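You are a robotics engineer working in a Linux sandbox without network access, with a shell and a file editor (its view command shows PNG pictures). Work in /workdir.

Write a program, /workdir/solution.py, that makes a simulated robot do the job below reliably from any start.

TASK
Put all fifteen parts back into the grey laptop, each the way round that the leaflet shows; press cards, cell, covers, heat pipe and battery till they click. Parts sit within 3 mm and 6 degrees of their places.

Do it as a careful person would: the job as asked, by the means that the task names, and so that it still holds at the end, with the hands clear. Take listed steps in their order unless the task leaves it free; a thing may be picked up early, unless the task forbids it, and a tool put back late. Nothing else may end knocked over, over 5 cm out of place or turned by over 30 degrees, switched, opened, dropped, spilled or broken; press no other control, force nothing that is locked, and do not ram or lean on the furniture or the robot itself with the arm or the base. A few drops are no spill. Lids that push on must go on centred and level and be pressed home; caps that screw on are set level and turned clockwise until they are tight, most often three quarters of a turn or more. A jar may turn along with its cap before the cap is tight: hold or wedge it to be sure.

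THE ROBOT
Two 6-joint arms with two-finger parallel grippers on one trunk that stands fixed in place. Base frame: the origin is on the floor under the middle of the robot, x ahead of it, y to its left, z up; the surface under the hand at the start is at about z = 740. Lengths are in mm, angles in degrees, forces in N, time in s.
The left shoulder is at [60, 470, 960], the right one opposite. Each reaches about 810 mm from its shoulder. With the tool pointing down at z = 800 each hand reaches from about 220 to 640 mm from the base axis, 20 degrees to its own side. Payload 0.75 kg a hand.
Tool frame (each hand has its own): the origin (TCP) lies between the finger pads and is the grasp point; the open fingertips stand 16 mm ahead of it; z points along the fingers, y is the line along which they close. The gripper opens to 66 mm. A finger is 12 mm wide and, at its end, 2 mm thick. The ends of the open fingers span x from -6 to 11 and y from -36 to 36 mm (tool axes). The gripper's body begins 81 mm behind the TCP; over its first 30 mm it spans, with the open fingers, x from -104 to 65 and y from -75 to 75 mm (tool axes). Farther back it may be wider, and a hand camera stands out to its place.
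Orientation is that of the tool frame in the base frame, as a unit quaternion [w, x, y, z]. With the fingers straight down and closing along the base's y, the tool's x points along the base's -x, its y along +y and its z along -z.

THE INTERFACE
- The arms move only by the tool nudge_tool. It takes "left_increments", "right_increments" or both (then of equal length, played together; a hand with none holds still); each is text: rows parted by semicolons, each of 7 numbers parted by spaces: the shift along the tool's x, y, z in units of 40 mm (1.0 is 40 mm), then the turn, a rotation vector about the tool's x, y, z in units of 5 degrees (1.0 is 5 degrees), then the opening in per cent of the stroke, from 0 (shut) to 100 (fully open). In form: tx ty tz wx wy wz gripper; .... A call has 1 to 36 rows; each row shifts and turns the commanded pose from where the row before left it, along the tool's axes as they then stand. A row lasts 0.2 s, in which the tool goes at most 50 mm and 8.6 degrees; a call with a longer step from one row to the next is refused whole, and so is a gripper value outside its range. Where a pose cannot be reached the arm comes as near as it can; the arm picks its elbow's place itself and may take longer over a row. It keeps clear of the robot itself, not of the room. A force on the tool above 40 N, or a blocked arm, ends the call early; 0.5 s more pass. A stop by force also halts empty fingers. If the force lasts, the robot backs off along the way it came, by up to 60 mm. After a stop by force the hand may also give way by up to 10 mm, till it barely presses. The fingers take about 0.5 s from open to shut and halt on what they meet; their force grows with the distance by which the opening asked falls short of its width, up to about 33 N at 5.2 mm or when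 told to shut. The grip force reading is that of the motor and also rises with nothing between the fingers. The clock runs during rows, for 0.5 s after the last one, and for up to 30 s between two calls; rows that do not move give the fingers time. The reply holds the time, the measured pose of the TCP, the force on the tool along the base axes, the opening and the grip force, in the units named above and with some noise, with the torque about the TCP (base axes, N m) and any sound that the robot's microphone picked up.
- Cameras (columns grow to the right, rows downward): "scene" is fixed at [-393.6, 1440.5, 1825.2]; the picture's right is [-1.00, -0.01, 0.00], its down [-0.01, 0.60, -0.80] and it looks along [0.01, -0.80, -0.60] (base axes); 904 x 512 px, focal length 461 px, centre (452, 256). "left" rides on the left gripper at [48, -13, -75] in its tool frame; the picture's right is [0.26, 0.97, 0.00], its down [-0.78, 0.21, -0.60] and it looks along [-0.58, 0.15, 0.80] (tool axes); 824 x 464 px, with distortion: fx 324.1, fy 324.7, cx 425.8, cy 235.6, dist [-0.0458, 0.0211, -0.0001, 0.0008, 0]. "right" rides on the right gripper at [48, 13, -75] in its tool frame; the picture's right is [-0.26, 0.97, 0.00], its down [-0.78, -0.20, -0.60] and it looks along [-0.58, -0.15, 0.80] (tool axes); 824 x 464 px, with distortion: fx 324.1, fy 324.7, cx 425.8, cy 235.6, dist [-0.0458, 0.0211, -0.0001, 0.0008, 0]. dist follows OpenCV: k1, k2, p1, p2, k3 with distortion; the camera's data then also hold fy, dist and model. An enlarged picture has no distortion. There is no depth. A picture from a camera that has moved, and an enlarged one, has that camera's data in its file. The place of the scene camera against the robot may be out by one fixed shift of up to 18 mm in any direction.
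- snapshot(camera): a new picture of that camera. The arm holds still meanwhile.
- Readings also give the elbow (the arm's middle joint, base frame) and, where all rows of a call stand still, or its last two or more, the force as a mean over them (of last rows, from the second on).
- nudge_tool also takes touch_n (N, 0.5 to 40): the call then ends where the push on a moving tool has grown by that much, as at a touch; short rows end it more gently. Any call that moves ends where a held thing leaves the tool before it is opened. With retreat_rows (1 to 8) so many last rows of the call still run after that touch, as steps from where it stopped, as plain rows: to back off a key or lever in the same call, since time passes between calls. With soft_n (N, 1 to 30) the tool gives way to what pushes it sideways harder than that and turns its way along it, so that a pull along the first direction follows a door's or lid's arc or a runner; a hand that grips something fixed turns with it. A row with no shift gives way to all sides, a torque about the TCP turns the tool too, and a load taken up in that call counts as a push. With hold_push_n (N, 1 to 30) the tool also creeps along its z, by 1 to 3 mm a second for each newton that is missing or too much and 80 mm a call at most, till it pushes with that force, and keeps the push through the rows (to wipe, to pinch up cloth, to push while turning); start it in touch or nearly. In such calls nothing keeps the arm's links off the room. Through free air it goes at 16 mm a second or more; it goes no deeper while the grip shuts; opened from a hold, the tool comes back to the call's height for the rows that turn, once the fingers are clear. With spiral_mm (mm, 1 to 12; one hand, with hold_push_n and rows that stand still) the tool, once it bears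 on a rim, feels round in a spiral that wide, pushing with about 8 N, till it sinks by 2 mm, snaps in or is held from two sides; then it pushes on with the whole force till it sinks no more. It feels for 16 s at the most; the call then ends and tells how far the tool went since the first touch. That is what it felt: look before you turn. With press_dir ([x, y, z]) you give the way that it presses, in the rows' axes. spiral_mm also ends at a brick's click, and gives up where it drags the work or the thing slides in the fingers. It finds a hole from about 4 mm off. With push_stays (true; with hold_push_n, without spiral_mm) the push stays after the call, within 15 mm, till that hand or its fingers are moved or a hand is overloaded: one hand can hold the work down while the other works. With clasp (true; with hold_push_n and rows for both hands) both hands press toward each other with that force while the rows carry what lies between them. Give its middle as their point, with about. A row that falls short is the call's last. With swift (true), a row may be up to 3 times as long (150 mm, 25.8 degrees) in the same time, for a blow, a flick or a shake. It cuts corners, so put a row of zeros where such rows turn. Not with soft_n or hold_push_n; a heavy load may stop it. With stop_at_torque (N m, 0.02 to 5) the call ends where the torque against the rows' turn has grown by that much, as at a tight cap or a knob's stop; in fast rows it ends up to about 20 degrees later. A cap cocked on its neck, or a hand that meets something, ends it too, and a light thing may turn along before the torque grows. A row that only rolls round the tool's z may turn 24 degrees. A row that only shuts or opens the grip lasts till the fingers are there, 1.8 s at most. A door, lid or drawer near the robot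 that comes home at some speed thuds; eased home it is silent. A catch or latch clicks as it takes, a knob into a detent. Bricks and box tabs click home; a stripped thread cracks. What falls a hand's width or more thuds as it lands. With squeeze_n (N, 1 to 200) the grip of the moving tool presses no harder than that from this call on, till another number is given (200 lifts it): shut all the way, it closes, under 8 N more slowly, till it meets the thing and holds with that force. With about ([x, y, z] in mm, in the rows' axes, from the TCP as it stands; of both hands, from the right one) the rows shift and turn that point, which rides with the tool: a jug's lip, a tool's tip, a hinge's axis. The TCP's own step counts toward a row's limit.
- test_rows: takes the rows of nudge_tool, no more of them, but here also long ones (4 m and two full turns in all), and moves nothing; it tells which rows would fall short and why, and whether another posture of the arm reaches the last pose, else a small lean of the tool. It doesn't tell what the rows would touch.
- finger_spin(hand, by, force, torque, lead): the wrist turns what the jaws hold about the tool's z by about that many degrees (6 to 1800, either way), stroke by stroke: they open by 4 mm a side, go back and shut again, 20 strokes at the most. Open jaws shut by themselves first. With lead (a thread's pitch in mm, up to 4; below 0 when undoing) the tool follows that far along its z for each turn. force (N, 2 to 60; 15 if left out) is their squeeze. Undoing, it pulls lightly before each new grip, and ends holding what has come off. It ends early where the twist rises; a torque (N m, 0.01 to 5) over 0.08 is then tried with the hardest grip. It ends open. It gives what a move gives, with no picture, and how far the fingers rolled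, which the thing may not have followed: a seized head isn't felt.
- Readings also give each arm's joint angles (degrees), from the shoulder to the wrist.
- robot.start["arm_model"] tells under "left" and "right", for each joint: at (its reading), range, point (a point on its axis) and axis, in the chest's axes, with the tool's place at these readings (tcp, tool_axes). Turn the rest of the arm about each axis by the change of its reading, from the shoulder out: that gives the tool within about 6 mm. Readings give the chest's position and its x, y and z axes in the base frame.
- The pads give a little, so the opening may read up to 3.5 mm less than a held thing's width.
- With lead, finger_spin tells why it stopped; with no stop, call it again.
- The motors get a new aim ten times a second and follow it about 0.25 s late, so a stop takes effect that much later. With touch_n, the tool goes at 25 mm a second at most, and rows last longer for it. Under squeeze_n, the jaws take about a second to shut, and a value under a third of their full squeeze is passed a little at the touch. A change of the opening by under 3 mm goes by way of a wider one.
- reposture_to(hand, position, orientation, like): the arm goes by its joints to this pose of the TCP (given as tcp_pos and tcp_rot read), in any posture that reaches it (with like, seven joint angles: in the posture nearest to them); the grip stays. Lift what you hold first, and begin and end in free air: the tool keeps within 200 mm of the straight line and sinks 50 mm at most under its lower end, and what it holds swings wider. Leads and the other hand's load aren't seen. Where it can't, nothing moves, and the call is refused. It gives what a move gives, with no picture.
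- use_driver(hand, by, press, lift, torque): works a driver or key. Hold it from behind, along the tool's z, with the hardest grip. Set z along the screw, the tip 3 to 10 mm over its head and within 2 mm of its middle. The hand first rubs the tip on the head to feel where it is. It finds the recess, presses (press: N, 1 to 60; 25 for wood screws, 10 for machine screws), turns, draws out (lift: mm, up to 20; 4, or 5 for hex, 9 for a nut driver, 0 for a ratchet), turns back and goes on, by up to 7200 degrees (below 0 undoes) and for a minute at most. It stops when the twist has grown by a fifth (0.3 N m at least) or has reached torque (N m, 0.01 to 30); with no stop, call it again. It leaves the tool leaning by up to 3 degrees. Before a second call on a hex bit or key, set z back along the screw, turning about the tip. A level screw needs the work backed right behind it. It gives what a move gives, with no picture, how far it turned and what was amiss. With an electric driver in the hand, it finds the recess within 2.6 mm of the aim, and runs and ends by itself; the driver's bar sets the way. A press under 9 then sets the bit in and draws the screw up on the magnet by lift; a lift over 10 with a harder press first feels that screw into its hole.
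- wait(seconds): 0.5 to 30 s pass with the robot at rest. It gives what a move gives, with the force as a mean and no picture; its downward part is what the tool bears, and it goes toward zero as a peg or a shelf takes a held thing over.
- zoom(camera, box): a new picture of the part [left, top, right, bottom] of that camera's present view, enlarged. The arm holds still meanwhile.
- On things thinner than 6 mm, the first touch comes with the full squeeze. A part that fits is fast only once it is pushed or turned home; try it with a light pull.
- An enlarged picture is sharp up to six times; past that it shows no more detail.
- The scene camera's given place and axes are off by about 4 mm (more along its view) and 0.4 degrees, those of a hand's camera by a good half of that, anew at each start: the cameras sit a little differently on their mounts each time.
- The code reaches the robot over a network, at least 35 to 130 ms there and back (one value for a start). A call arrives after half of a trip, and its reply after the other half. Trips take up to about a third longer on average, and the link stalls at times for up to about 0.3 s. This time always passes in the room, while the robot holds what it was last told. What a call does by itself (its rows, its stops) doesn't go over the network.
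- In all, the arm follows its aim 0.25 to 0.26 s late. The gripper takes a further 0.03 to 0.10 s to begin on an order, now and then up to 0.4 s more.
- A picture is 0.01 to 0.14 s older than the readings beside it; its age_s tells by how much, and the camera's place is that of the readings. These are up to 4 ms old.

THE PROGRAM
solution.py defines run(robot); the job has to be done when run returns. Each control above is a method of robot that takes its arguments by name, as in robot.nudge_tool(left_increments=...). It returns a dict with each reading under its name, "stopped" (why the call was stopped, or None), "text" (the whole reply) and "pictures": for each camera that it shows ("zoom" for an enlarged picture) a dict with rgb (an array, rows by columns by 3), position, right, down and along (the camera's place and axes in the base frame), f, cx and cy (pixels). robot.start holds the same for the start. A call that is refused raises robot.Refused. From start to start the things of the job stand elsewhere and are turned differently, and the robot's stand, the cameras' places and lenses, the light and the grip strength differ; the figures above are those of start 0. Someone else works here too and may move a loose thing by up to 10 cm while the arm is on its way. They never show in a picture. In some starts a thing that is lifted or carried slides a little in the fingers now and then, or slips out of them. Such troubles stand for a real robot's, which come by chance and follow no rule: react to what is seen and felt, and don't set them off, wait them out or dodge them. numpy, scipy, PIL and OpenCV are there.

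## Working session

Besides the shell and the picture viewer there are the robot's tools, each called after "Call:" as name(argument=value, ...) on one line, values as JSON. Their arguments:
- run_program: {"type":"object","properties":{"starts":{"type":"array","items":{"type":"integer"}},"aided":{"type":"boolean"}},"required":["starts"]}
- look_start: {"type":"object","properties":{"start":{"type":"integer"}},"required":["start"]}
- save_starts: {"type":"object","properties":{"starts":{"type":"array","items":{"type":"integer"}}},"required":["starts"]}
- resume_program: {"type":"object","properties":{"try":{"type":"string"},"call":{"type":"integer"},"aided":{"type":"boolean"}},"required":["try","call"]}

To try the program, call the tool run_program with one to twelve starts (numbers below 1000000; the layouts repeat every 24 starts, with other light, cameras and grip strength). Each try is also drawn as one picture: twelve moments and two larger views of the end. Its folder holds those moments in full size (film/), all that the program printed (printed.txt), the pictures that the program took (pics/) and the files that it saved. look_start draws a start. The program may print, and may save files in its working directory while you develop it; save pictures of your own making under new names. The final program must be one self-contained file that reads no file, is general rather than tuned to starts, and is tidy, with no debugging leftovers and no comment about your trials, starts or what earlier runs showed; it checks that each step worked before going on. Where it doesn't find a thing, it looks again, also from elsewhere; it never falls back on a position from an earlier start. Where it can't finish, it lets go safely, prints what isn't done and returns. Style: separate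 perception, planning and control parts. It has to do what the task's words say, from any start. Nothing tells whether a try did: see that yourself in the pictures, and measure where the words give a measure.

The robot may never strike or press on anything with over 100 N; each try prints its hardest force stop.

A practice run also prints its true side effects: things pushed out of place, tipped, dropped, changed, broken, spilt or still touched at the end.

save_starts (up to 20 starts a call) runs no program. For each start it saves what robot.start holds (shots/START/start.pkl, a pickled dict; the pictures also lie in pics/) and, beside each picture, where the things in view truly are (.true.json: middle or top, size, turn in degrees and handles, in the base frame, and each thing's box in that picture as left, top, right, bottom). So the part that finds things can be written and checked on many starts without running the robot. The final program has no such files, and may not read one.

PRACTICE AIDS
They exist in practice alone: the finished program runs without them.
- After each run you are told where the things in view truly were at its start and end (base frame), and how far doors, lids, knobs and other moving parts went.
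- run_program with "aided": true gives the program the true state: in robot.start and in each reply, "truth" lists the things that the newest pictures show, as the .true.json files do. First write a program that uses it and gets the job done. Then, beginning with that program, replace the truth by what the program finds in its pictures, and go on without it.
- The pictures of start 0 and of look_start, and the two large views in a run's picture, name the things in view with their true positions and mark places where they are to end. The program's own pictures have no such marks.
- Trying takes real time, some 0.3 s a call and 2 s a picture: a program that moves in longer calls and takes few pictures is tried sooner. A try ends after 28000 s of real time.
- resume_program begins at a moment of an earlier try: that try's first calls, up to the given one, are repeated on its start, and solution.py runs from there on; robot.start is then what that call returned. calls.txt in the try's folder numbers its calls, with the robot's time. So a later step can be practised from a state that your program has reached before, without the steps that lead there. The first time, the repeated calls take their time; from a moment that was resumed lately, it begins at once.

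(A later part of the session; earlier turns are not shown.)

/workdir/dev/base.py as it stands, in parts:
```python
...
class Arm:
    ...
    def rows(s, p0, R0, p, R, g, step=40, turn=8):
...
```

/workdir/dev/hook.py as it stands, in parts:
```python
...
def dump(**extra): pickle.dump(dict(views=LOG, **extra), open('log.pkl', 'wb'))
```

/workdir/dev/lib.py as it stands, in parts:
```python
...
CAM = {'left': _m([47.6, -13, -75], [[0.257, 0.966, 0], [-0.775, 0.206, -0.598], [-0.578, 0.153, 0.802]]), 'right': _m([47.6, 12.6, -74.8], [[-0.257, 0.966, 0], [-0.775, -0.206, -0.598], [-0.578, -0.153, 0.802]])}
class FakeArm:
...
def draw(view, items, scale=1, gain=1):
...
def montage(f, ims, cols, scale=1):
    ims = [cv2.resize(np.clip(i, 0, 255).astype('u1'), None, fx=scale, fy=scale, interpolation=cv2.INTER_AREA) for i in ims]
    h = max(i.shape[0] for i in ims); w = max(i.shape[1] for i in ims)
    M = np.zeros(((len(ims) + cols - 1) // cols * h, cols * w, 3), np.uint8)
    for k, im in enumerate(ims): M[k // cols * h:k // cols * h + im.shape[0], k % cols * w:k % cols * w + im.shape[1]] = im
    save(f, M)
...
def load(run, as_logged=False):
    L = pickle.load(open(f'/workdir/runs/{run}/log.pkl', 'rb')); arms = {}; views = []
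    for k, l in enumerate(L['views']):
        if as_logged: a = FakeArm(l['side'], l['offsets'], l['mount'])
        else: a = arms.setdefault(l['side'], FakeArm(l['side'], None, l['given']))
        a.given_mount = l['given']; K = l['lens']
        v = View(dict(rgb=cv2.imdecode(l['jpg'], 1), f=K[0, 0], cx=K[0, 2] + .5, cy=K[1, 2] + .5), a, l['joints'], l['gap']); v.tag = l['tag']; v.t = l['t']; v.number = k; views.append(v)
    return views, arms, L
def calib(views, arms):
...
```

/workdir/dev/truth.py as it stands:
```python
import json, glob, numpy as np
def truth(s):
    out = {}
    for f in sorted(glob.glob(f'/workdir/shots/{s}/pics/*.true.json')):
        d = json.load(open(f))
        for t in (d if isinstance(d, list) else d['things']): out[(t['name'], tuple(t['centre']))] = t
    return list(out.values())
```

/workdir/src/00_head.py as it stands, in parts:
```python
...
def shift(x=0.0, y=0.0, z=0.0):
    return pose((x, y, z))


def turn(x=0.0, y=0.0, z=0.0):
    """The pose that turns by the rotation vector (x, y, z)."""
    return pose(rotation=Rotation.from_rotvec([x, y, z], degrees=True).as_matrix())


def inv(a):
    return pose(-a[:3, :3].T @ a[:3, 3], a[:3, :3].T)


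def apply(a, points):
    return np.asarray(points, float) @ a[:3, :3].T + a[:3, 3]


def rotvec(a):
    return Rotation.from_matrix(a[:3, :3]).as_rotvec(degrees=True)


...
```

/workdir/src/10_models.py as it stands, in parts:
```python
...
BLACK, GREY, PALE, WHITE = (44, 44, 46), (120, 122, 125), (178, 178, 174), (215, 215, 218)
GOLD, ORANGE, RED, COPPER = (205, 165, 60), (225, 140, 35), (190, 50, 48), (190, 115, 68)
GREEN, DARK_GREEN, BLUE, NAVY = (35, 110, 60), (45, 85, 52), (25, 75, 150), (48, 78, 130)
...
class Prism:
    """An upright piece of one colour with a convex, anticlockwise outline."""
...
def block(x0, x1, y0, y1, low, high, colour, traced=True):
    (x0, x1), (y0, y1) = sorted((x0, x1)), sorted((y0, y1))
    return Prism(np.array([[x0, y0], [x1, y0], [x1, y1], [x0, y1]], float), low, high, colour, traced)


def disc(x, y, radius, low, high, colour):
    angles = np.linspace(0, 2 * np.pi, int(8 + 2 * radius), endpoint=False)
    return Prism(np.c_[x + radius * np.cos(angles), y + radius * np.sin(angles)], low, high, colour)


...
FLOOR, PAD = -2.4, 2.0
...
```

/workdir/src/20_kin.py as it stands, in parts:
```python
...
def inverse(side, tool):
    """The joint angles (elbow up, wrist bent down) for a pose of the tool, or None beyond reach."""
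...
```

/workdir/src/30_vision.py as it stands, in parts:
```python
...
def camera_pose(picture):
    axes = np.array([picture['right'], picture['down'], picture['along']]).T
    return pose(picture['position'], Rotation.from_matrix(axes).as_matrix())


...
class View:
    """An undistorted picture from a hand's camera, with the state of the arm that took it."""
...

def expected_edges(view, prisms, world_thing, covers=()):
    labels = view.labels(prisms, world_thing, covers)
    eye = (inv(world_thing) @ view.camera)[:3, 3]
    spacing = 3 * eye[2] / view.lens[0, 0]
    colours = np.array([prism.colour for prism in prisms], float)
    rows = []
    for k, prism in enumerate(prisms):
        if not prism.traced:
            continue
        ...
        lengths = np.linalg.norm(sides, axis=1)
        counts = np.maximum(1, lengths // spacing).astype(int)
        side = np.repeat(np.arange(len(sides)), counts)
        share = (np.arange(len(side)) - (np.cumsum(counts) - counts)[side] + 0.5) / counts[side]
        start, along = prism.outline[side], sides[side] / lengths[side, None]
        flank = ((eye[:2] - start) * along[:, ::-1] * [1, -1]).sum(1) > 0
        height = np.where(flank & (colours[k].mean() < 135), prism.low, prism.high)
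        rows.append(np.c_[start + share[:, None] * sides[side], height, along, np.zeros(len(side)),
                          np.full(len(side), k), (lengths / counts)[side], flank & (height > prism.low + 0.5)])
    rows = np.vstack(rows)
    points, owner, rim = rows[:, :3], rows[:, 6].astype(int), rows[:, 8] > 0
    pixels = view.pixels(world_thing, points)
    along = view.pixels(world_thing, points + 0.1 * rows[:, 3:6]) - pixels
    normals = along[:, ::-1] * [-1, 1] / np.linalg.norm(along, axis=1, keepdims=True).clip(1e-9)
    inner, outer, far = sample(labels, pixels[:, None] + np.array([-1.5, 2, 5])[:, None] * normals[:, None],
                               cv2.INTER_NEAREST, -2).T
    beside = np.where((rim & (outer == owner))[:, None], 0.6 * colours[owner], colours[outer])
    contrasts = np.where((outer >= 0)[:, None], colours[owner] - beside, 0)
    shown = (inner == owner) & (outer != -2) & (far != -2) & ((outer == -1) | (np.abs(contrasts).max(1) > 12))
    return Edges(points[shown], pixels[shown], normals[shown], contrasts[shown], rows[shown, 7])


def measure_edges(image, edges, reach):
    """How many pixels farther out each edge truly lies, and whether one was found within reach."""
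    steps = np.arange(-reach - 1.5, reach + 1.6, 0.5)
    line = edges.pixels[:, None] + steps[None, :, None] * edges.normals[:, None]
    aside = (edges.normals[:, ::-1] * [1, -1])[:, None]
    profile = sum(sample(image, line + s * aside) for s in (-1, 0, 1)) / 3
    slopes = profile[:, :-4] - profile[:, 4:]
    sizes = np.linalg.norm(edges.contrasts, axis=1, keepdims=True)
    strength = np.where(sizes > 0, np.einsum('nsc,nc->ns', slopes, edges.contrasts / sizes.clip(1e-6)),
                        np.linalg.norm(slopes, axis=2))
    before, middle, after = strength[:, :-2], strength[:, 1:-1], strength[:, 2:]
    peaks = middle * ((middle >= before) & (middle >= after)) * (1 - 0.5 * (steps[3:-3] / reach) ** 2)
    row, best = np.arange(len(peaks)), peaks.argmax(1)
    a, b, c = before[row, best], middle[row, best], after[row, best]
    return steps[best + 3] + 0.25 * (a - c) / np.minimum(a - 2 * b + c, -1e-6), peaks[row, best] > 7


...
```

View /tmp/v/a.png

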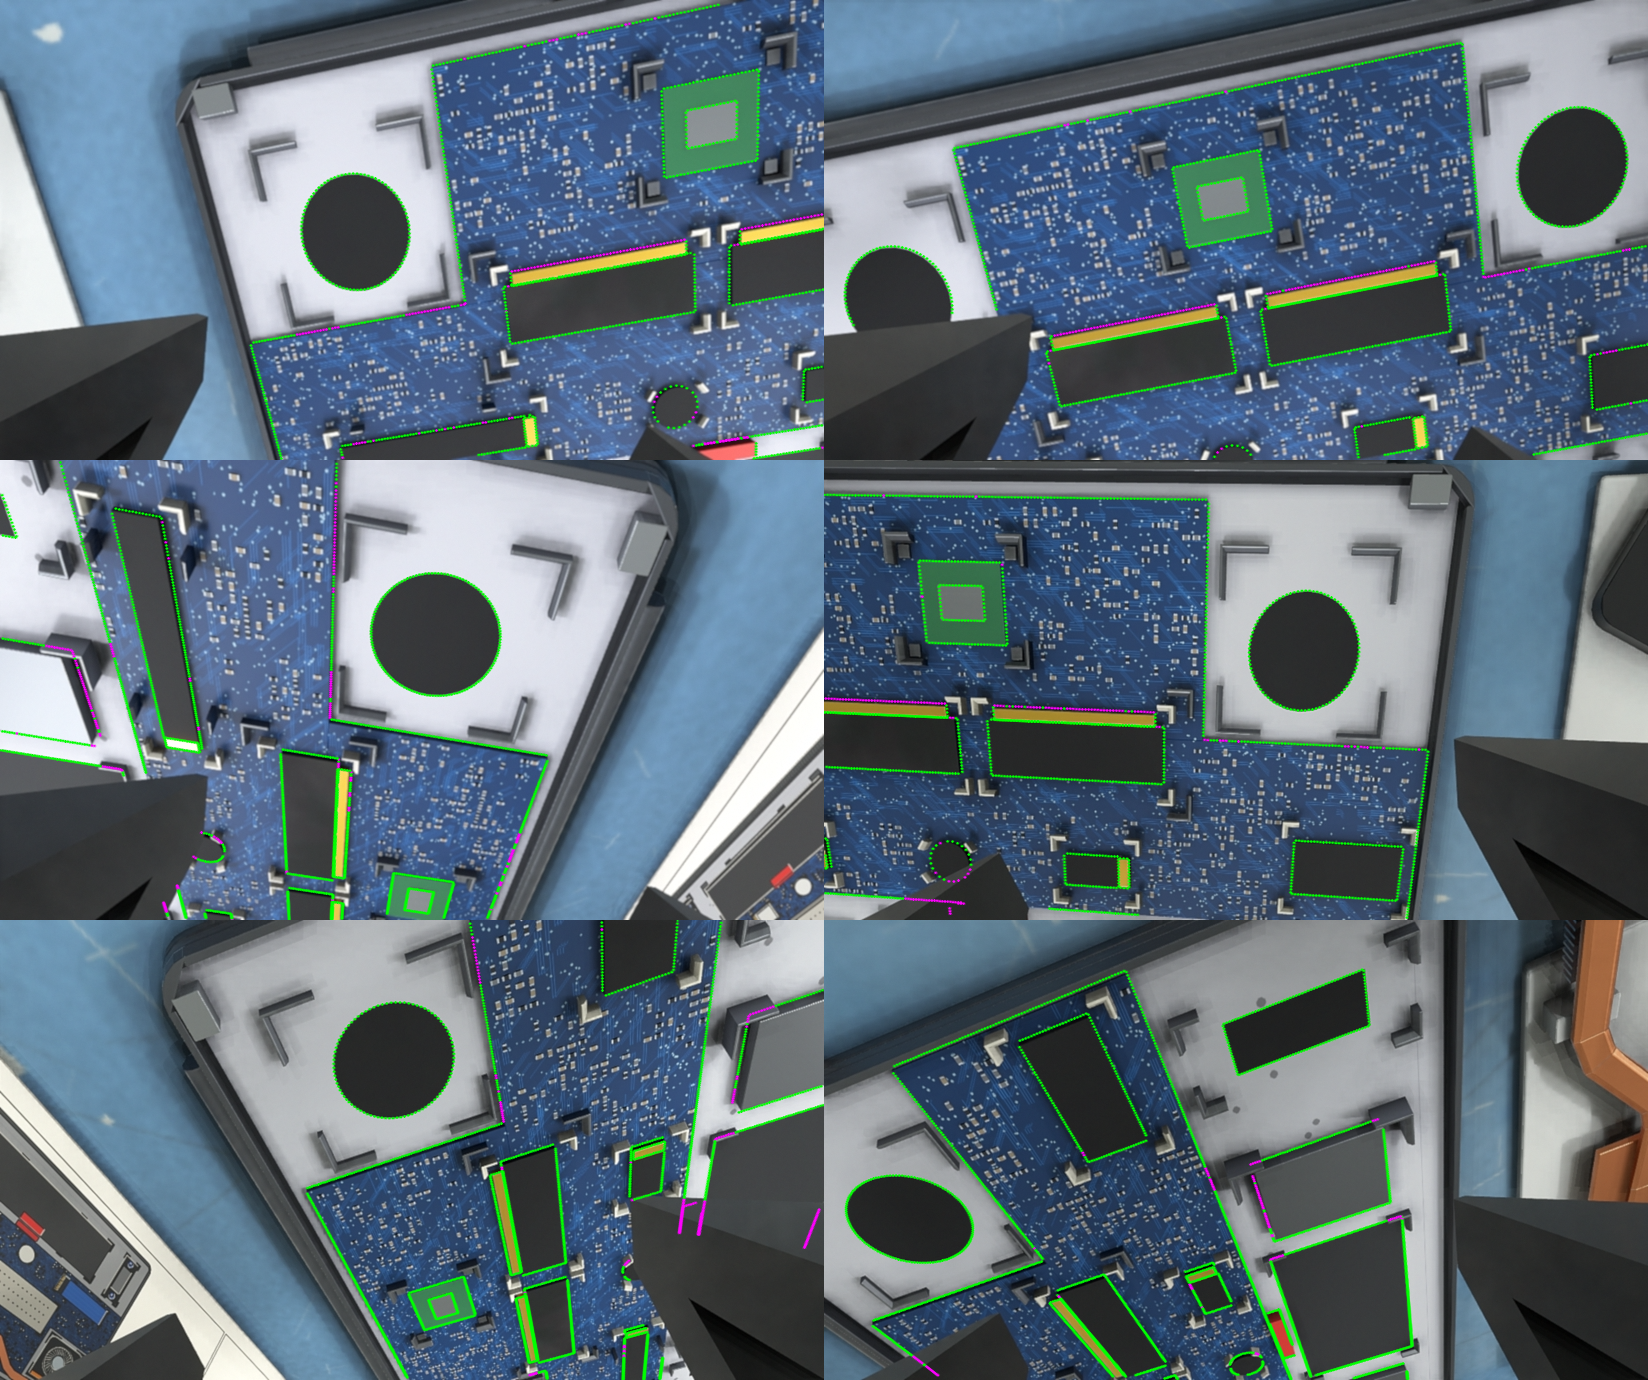

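View /tmp/v/b.png

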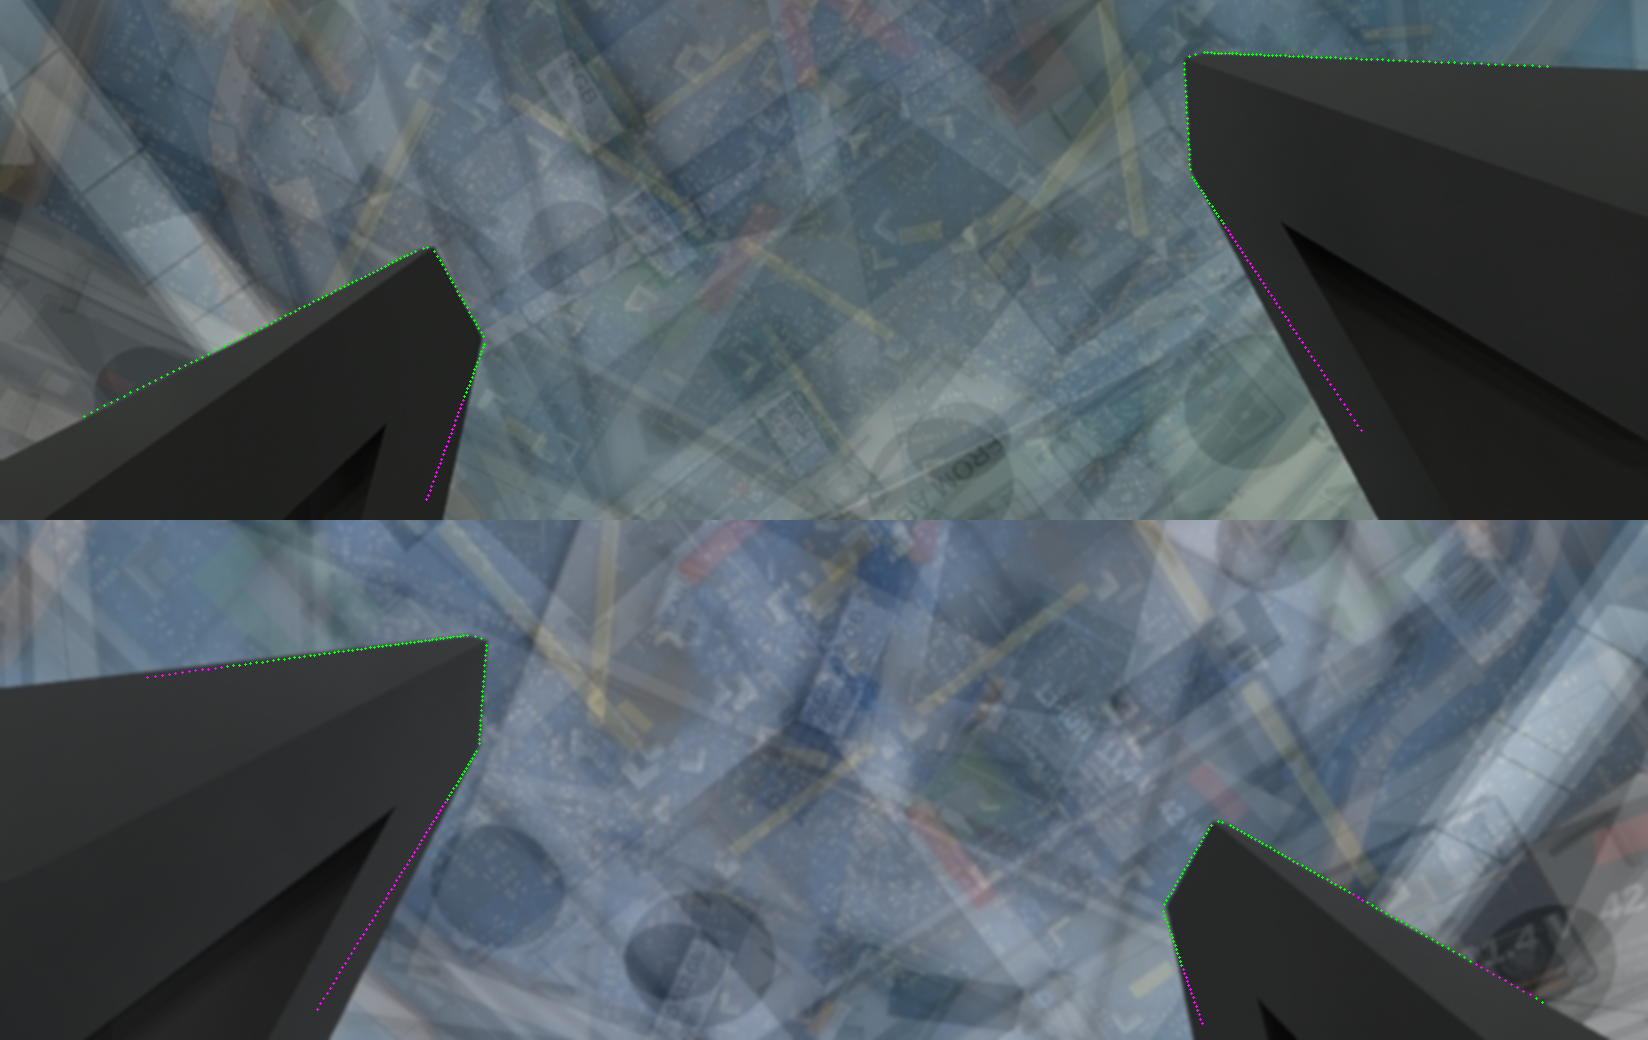

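```bash
cd /workdir; sed -i 's/0.6 \* colours\[owner\], colours\[outer\])/0.6 * colours[owner], colours[outer.clip(0)])/' src/30_vision.py
cat > dev/refine.py <<'E'
import inspect
_src = open('/workdir/src/30_vision.py').read(); _src = _src[_src.index('def expected_edges'):_src.index('def measure_edges')]
_src = _src.replace('def expected_edges', 'def edges_meta').replace("flank & (height > prism.low + 0.5)])", "flank & (height > prism.low + 0.5), side, share, height == prism.high])").replace("rows[shown, 7])", "rows[shown, 7]), rows[shown]")
exec(_src)
def refine(build, p0, sigma, data, rounds=(2.0, 1.5, 1.0, 0.7, 0.7), spread=(3, 3, 3, 1, 1, 2), shared=None, floor=1.5):
    """data: list of [view, pose, covers]; shared: group ids with one pose (cameras then get small corrections)"""
    p0 = np.array(p0, float); p = p0.copy(); sigma = np.broadcast_to(np.array(sigma, float), p.shape); guess = [d[1] for d in data]
    for mm in rounds:
        pr = build(p); H = np.diag(1 / sigma ** 2); g = (p0 - p) / sigma ** 2; back = []; allr = []
        prs = [build(p + 0.01 * e) for e in np.eye(len(p))]
        def pts(prisms, m):
            out = np.zeros((len(m), 3))
            for k in np.unique(m[:, 6]).astype(int):
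                s = m[:, 6] == k; o = prisms[k].outline; sd = m[s, 9].astype(int) % len(o); t = m[s, 10:11]
                out[s] = np.c_[o[sd] * (1 - t) + o[(sd + 1) % len(o)] * t, np.where(m[s, 11] > 0, prisms[k].high, prisms[k].low)]
            return out
        for d, G in zip(data, guess):
            v, T = d[:2]; sc = v.lens[0, 0] / abs((inv(v.camera) @ T)[2, 3]); reach = round(max(floor, mm * sc) * 2) / 2
            e, m = edges_meta(v, pr, T, *d[2:3])
            if len(m) < 10: back.append(None); continue
            off, f = measure_edges(v.image, e, reach); C = inv(v.camera) @ T
            rays = apply(C, e.points); sl = (e.normals * (v.lens[:2, 2] - e.pixels)).sum(1)
            pull = np.c_[e.normals * v.lens[0, 0], sl] / rays[:, 2:] @ C[:3, :3]; A = np.c_[pull, np.radians(np.cross(e.points, pull))]
            B = np.array([((pts(q, m) - e.points) * pull).sum(1) * 100 for q in prs]).T
            w = f / (1 + (off / (reach / 2)) ** 2) ** 2 / 1.0 * 0.3; S = np.array(spread, float); b = inv(T) @ G
            Haa = A.T @ (A * w[:, None]) + np.diag(1 / S ** 2); Hab = A.T @ (B * w[:, None]); ga = A.T @ (w * off) + np.r_[b[:3, 3], rotvec(b)] / S ** 2
            H += B.T @ (B * w[:, None]) - Hab.T @ np.linalg.solve(Haa, Hab); g += B.T @ (w * off) - Hab.T @ np.linalg.solve(Haa, ga); back.append((Haa, Hab, ga)); allr.append(np.where(f, abs(off), 9))
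        dp = np.linalg.solve(H, g); p = p + dp
        for d, b in zip(data, back):
            if b: s = np.linalg.solve(b[0], b[2] - b[1] @ dp); d[1] = d[1] @ shift(*s[:3]) @ turn(*s[3:])
    r = np.concatenate(allr); print('   median px', np.median(r).round(2), 'within 1px', (r < 1).mean().round(2), len(r))
    return p, np.sqrt(np.diag(np.linalg.inv(H)))
def refine_named(build, P, data, fixed=(), sig=1.0, **kw):
    keys = list(P); p, sd = refine(lambda x: build(dict(zip(keys, x))), [P[k] for k in keys], [0.003 if k in fixed else sig for k in keys], data, **kw)
    print('   ', ', '.join(f'{k}={x:.2f}({s:.2f})' for k, x, s in zip(keys, p, sd) if k not in fixed)); return dict(zip(keys, p))
E
cat > /tmp/p.py <<'E'
exec(open('dev/lib.py').read()); exec(open('dev/refine.py').read())
data=[]
for s in (0,2,4,13):
    views,arms,L=load(f'009_start{s}'); lap,miss,S=calib(views,arms)
    data+=[[v,v.camera@T] for v,T in S]
L6 = pickle.load(open('runs/006_start0/log.pkl','rb')); L8 = pickle.load(open('runs/008_start0/log.pkl','rb')); T6=pickle.load(open('dev/T006.pkl','rb')); T8=pickle.load(open('dev/T008.pkl','rb'))
cal={'left':FakeArm('left',None,shift(-1.9,-1.1,2.7)@CAM['left']),'right':FakeArm('right',None,shift(-6.5,.85,2.3)@CAM['right'])}
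for l,T in list(zip(L6,T6))[1::2]+[(L8[k],T) for k,T in T8.items()]:
    a=cal[l['hand']]; v=View(l['pic'], a, inverse(a.side, camera_pose(l['pic'])@inv(CAM[a.side])), 66); data.append([v,v.camera@T])
pickle.dump([(d[0].image.clip(0,255).astype('u1'),d[0].lens,d[0].hidden,d[0].camera,d[1]) for d in data],open('/tmp/lapdata.pkl','wb'))
def build(P):
    g=P.get; F=g('F'); PAD=g('pad')
    return [block(-165, 165, -112, 112, F, F, (190, 190, 200), traced=False),
    block(-g('pu'), g('pu'), g('pv0'), g('pv1'), g('plow'), 0, NAVY), block(-g('qu'), g('qu'), 30, g('qv'), g('plow'), 0, NAVY),
    block(-g('tu'), g('tu'), g('tv0'), g('tv1'), g('tz'), g('tz')+.01, (62, 62, 64)), block(-g('ru'), g('ru'), g('rv0'), g('rv1'), F, g('rz'), RED),
    block(-g('cu'), g('cu'), g('cv0'), g('cv1'), 0, g('cz'), (55, 135, 85)), block(-g('du'), g('du'), g('dv0'), g('dv1'), g('cz'), g('dz'), (160, 162, 168)),
    block(g('dr0'), g('dr1'), g('drv0'), g('drv1'), 0, PAD, BLACK), block(g('dg0'), g('dg1'), g('gv0'), g('gv1'), PAD, PAD + 0.1, GOLD),
    block(g('w0'), g('w1'), g('drv0'), g('drv1'), 0, PAD, BLACK), block(g('wg0'), g('wg1'), g('gv0'), g('gv1'), PAD, PAD + 0.1, GOLD),
    Prism(disc(0,0,8,0,0,0).outline*g('cellr')/8+[g('cellu'), g('cellv')], 0, PAD, BLACK), block(g('po0'), g('po1'), g('pov0'), g('pov1'), 0, g('poz'), BLACK),
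    *[prism for s in (-1, 1) for prism in (
        Prism(disc(0,0,19,0,0,0).outline*g('fr')/19+[s * g('fu'), g('fv')], F, F + 0.01, BLACK),
        block(s * g('s0'), s * g('s1'), g('sv0'), g('sv1'), g('sz'), g('sz')+.01, BLACK),
        block(s * g('r0'), s * g('r1'), g('rsv0'), g('rsv1'), F, g('rsz'), GREY),
        block(s * g('m0'), s * g('m1'), g('mv0'), g('mv1'), 0, PAD, BLACK),
        block(s * g('g0'), s * g('g1'), g('mg0'), g('mg1'), g('mgz')-.01, g('mgz'), GOLD))]]
P=dict(F=-2.4,pad=2,pu=167,pv0=-32.7,pv1=34.8,plow=-2.4,qu=86.4,qv=109.5,tu=48,tv0=-97,tv1=-43,tz=-2.3,ru=15,rv0=-39.6,rv1=-33.8,rz=3.6,cu=15,cv0=64,cv1=90,cz=.6,du=8,dv0=71.5,dv1=82.5,dz=1.4,dr0=-142.5,dr1=-66.5,drv0=-21.8,drv1=-9.8,dg0=-71,dg1=-66.7,gv0=-21.6,gv1=-10,
 w0=33.4,w1=59.4,wg0=55,wg1=59.2,cellr=8,cellu=-14,cellv=-15.7,po0=122.2,po1=162.2,pov0=-19.6,pov1=.4,poz=2,fr=19,fu=120.9,fv=65.2,s0=129,s1=145,sv0=-92,sv1=-52,sz=-2.3,r0=62.6,r1=96.3,rsv0=-92,rsv1=-47,rsz=2.8,m0=6.3,m1=72.3,mv0=18.6,mv1=38.6,g0=9,g1=69.5,mg0=38.6,mg1=43,mgz=2.1)
P=refine_named(build,P,data,fixed=('s1','sv0'),spread=(20,20,20,5,5,5))
pickle.dump(P,open('/tmp/lapP.pkl','wb'))
montage('/tmp/v/a.png',[draw(d[0],[(build(P),d[1])]) for d in (data[-1],data[-2],data[-4],data[-5],data[-6],data[12])],2,1.1)
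E
python /tmp/p.py
```

```text
   median px 0.21 within 1px 0.9 80127
    F=-2.28(0.03), pad=1.93(0.03), pu=167.14(0.34), pv0=-32.69(0.18), pv1=34.49(0.15), plow=-2.33(0.03), qu=86.58(0.18), qv=109.30(0.23), tu=48.00(1.00), tv0=-97.00(1.00), tv1=-43.00(1.00), tz=-2.30(1.00), ru=15.00(0.06), rv0=-39.69(0.20), rv1=-33.74(0.19), rz=3.31(0.12), cu=14.95(0.04), cv0=63.95(0.17), cv1=90.03(0.21), cz=0.51(0.06), du=8.08(0.04), dv0=71.31(0.19), dv1=82.64(0.20), dz=1.08(0.05), dr0=-142.96(0.30), dr1=-66.56(0.17), drv0=-21.64(0.17), drv1=-9.69(0.16), dg0=-71.07(0.15), dg1=-66.75(0.14), gv0=-21.37(0.18), gv1=-9.92(0.17), w0=33.33(0.09), w1=59.41(0.15), wg0=54.81(0.12), wg1=59.10(0.13), cellr=8.15(0.03), cellu=-14.11(0.05), cellv=-15.59(0.17), po0=122.04(0.25), po1=161.98(0.34), pov0=-19.64(0.17), pov1=0.52(0.16), poz=1.72(0.06), fr=18.93(0.04), fu=120.96(0.25), fv=64.84(0.17), s0=129.00(1.00), sv1=-52.00(1.00), sz=-2.30(1.00), r0=62.43(0.13), r1=96.86(0.20), rsv0=-92.18(0.28), rsv1=-46.23(0.21), rsz=1.96(0.06), m0=6.36(0.03), m1=72.27(0.15), mv0=18.64(0.15), mv1=38.74(0.15), g0=9.12(0.06), g1=69.50(0.15), mg0=38.66(0.15), mg1=42.68(0.15), mgz=2.10(0.03)
```

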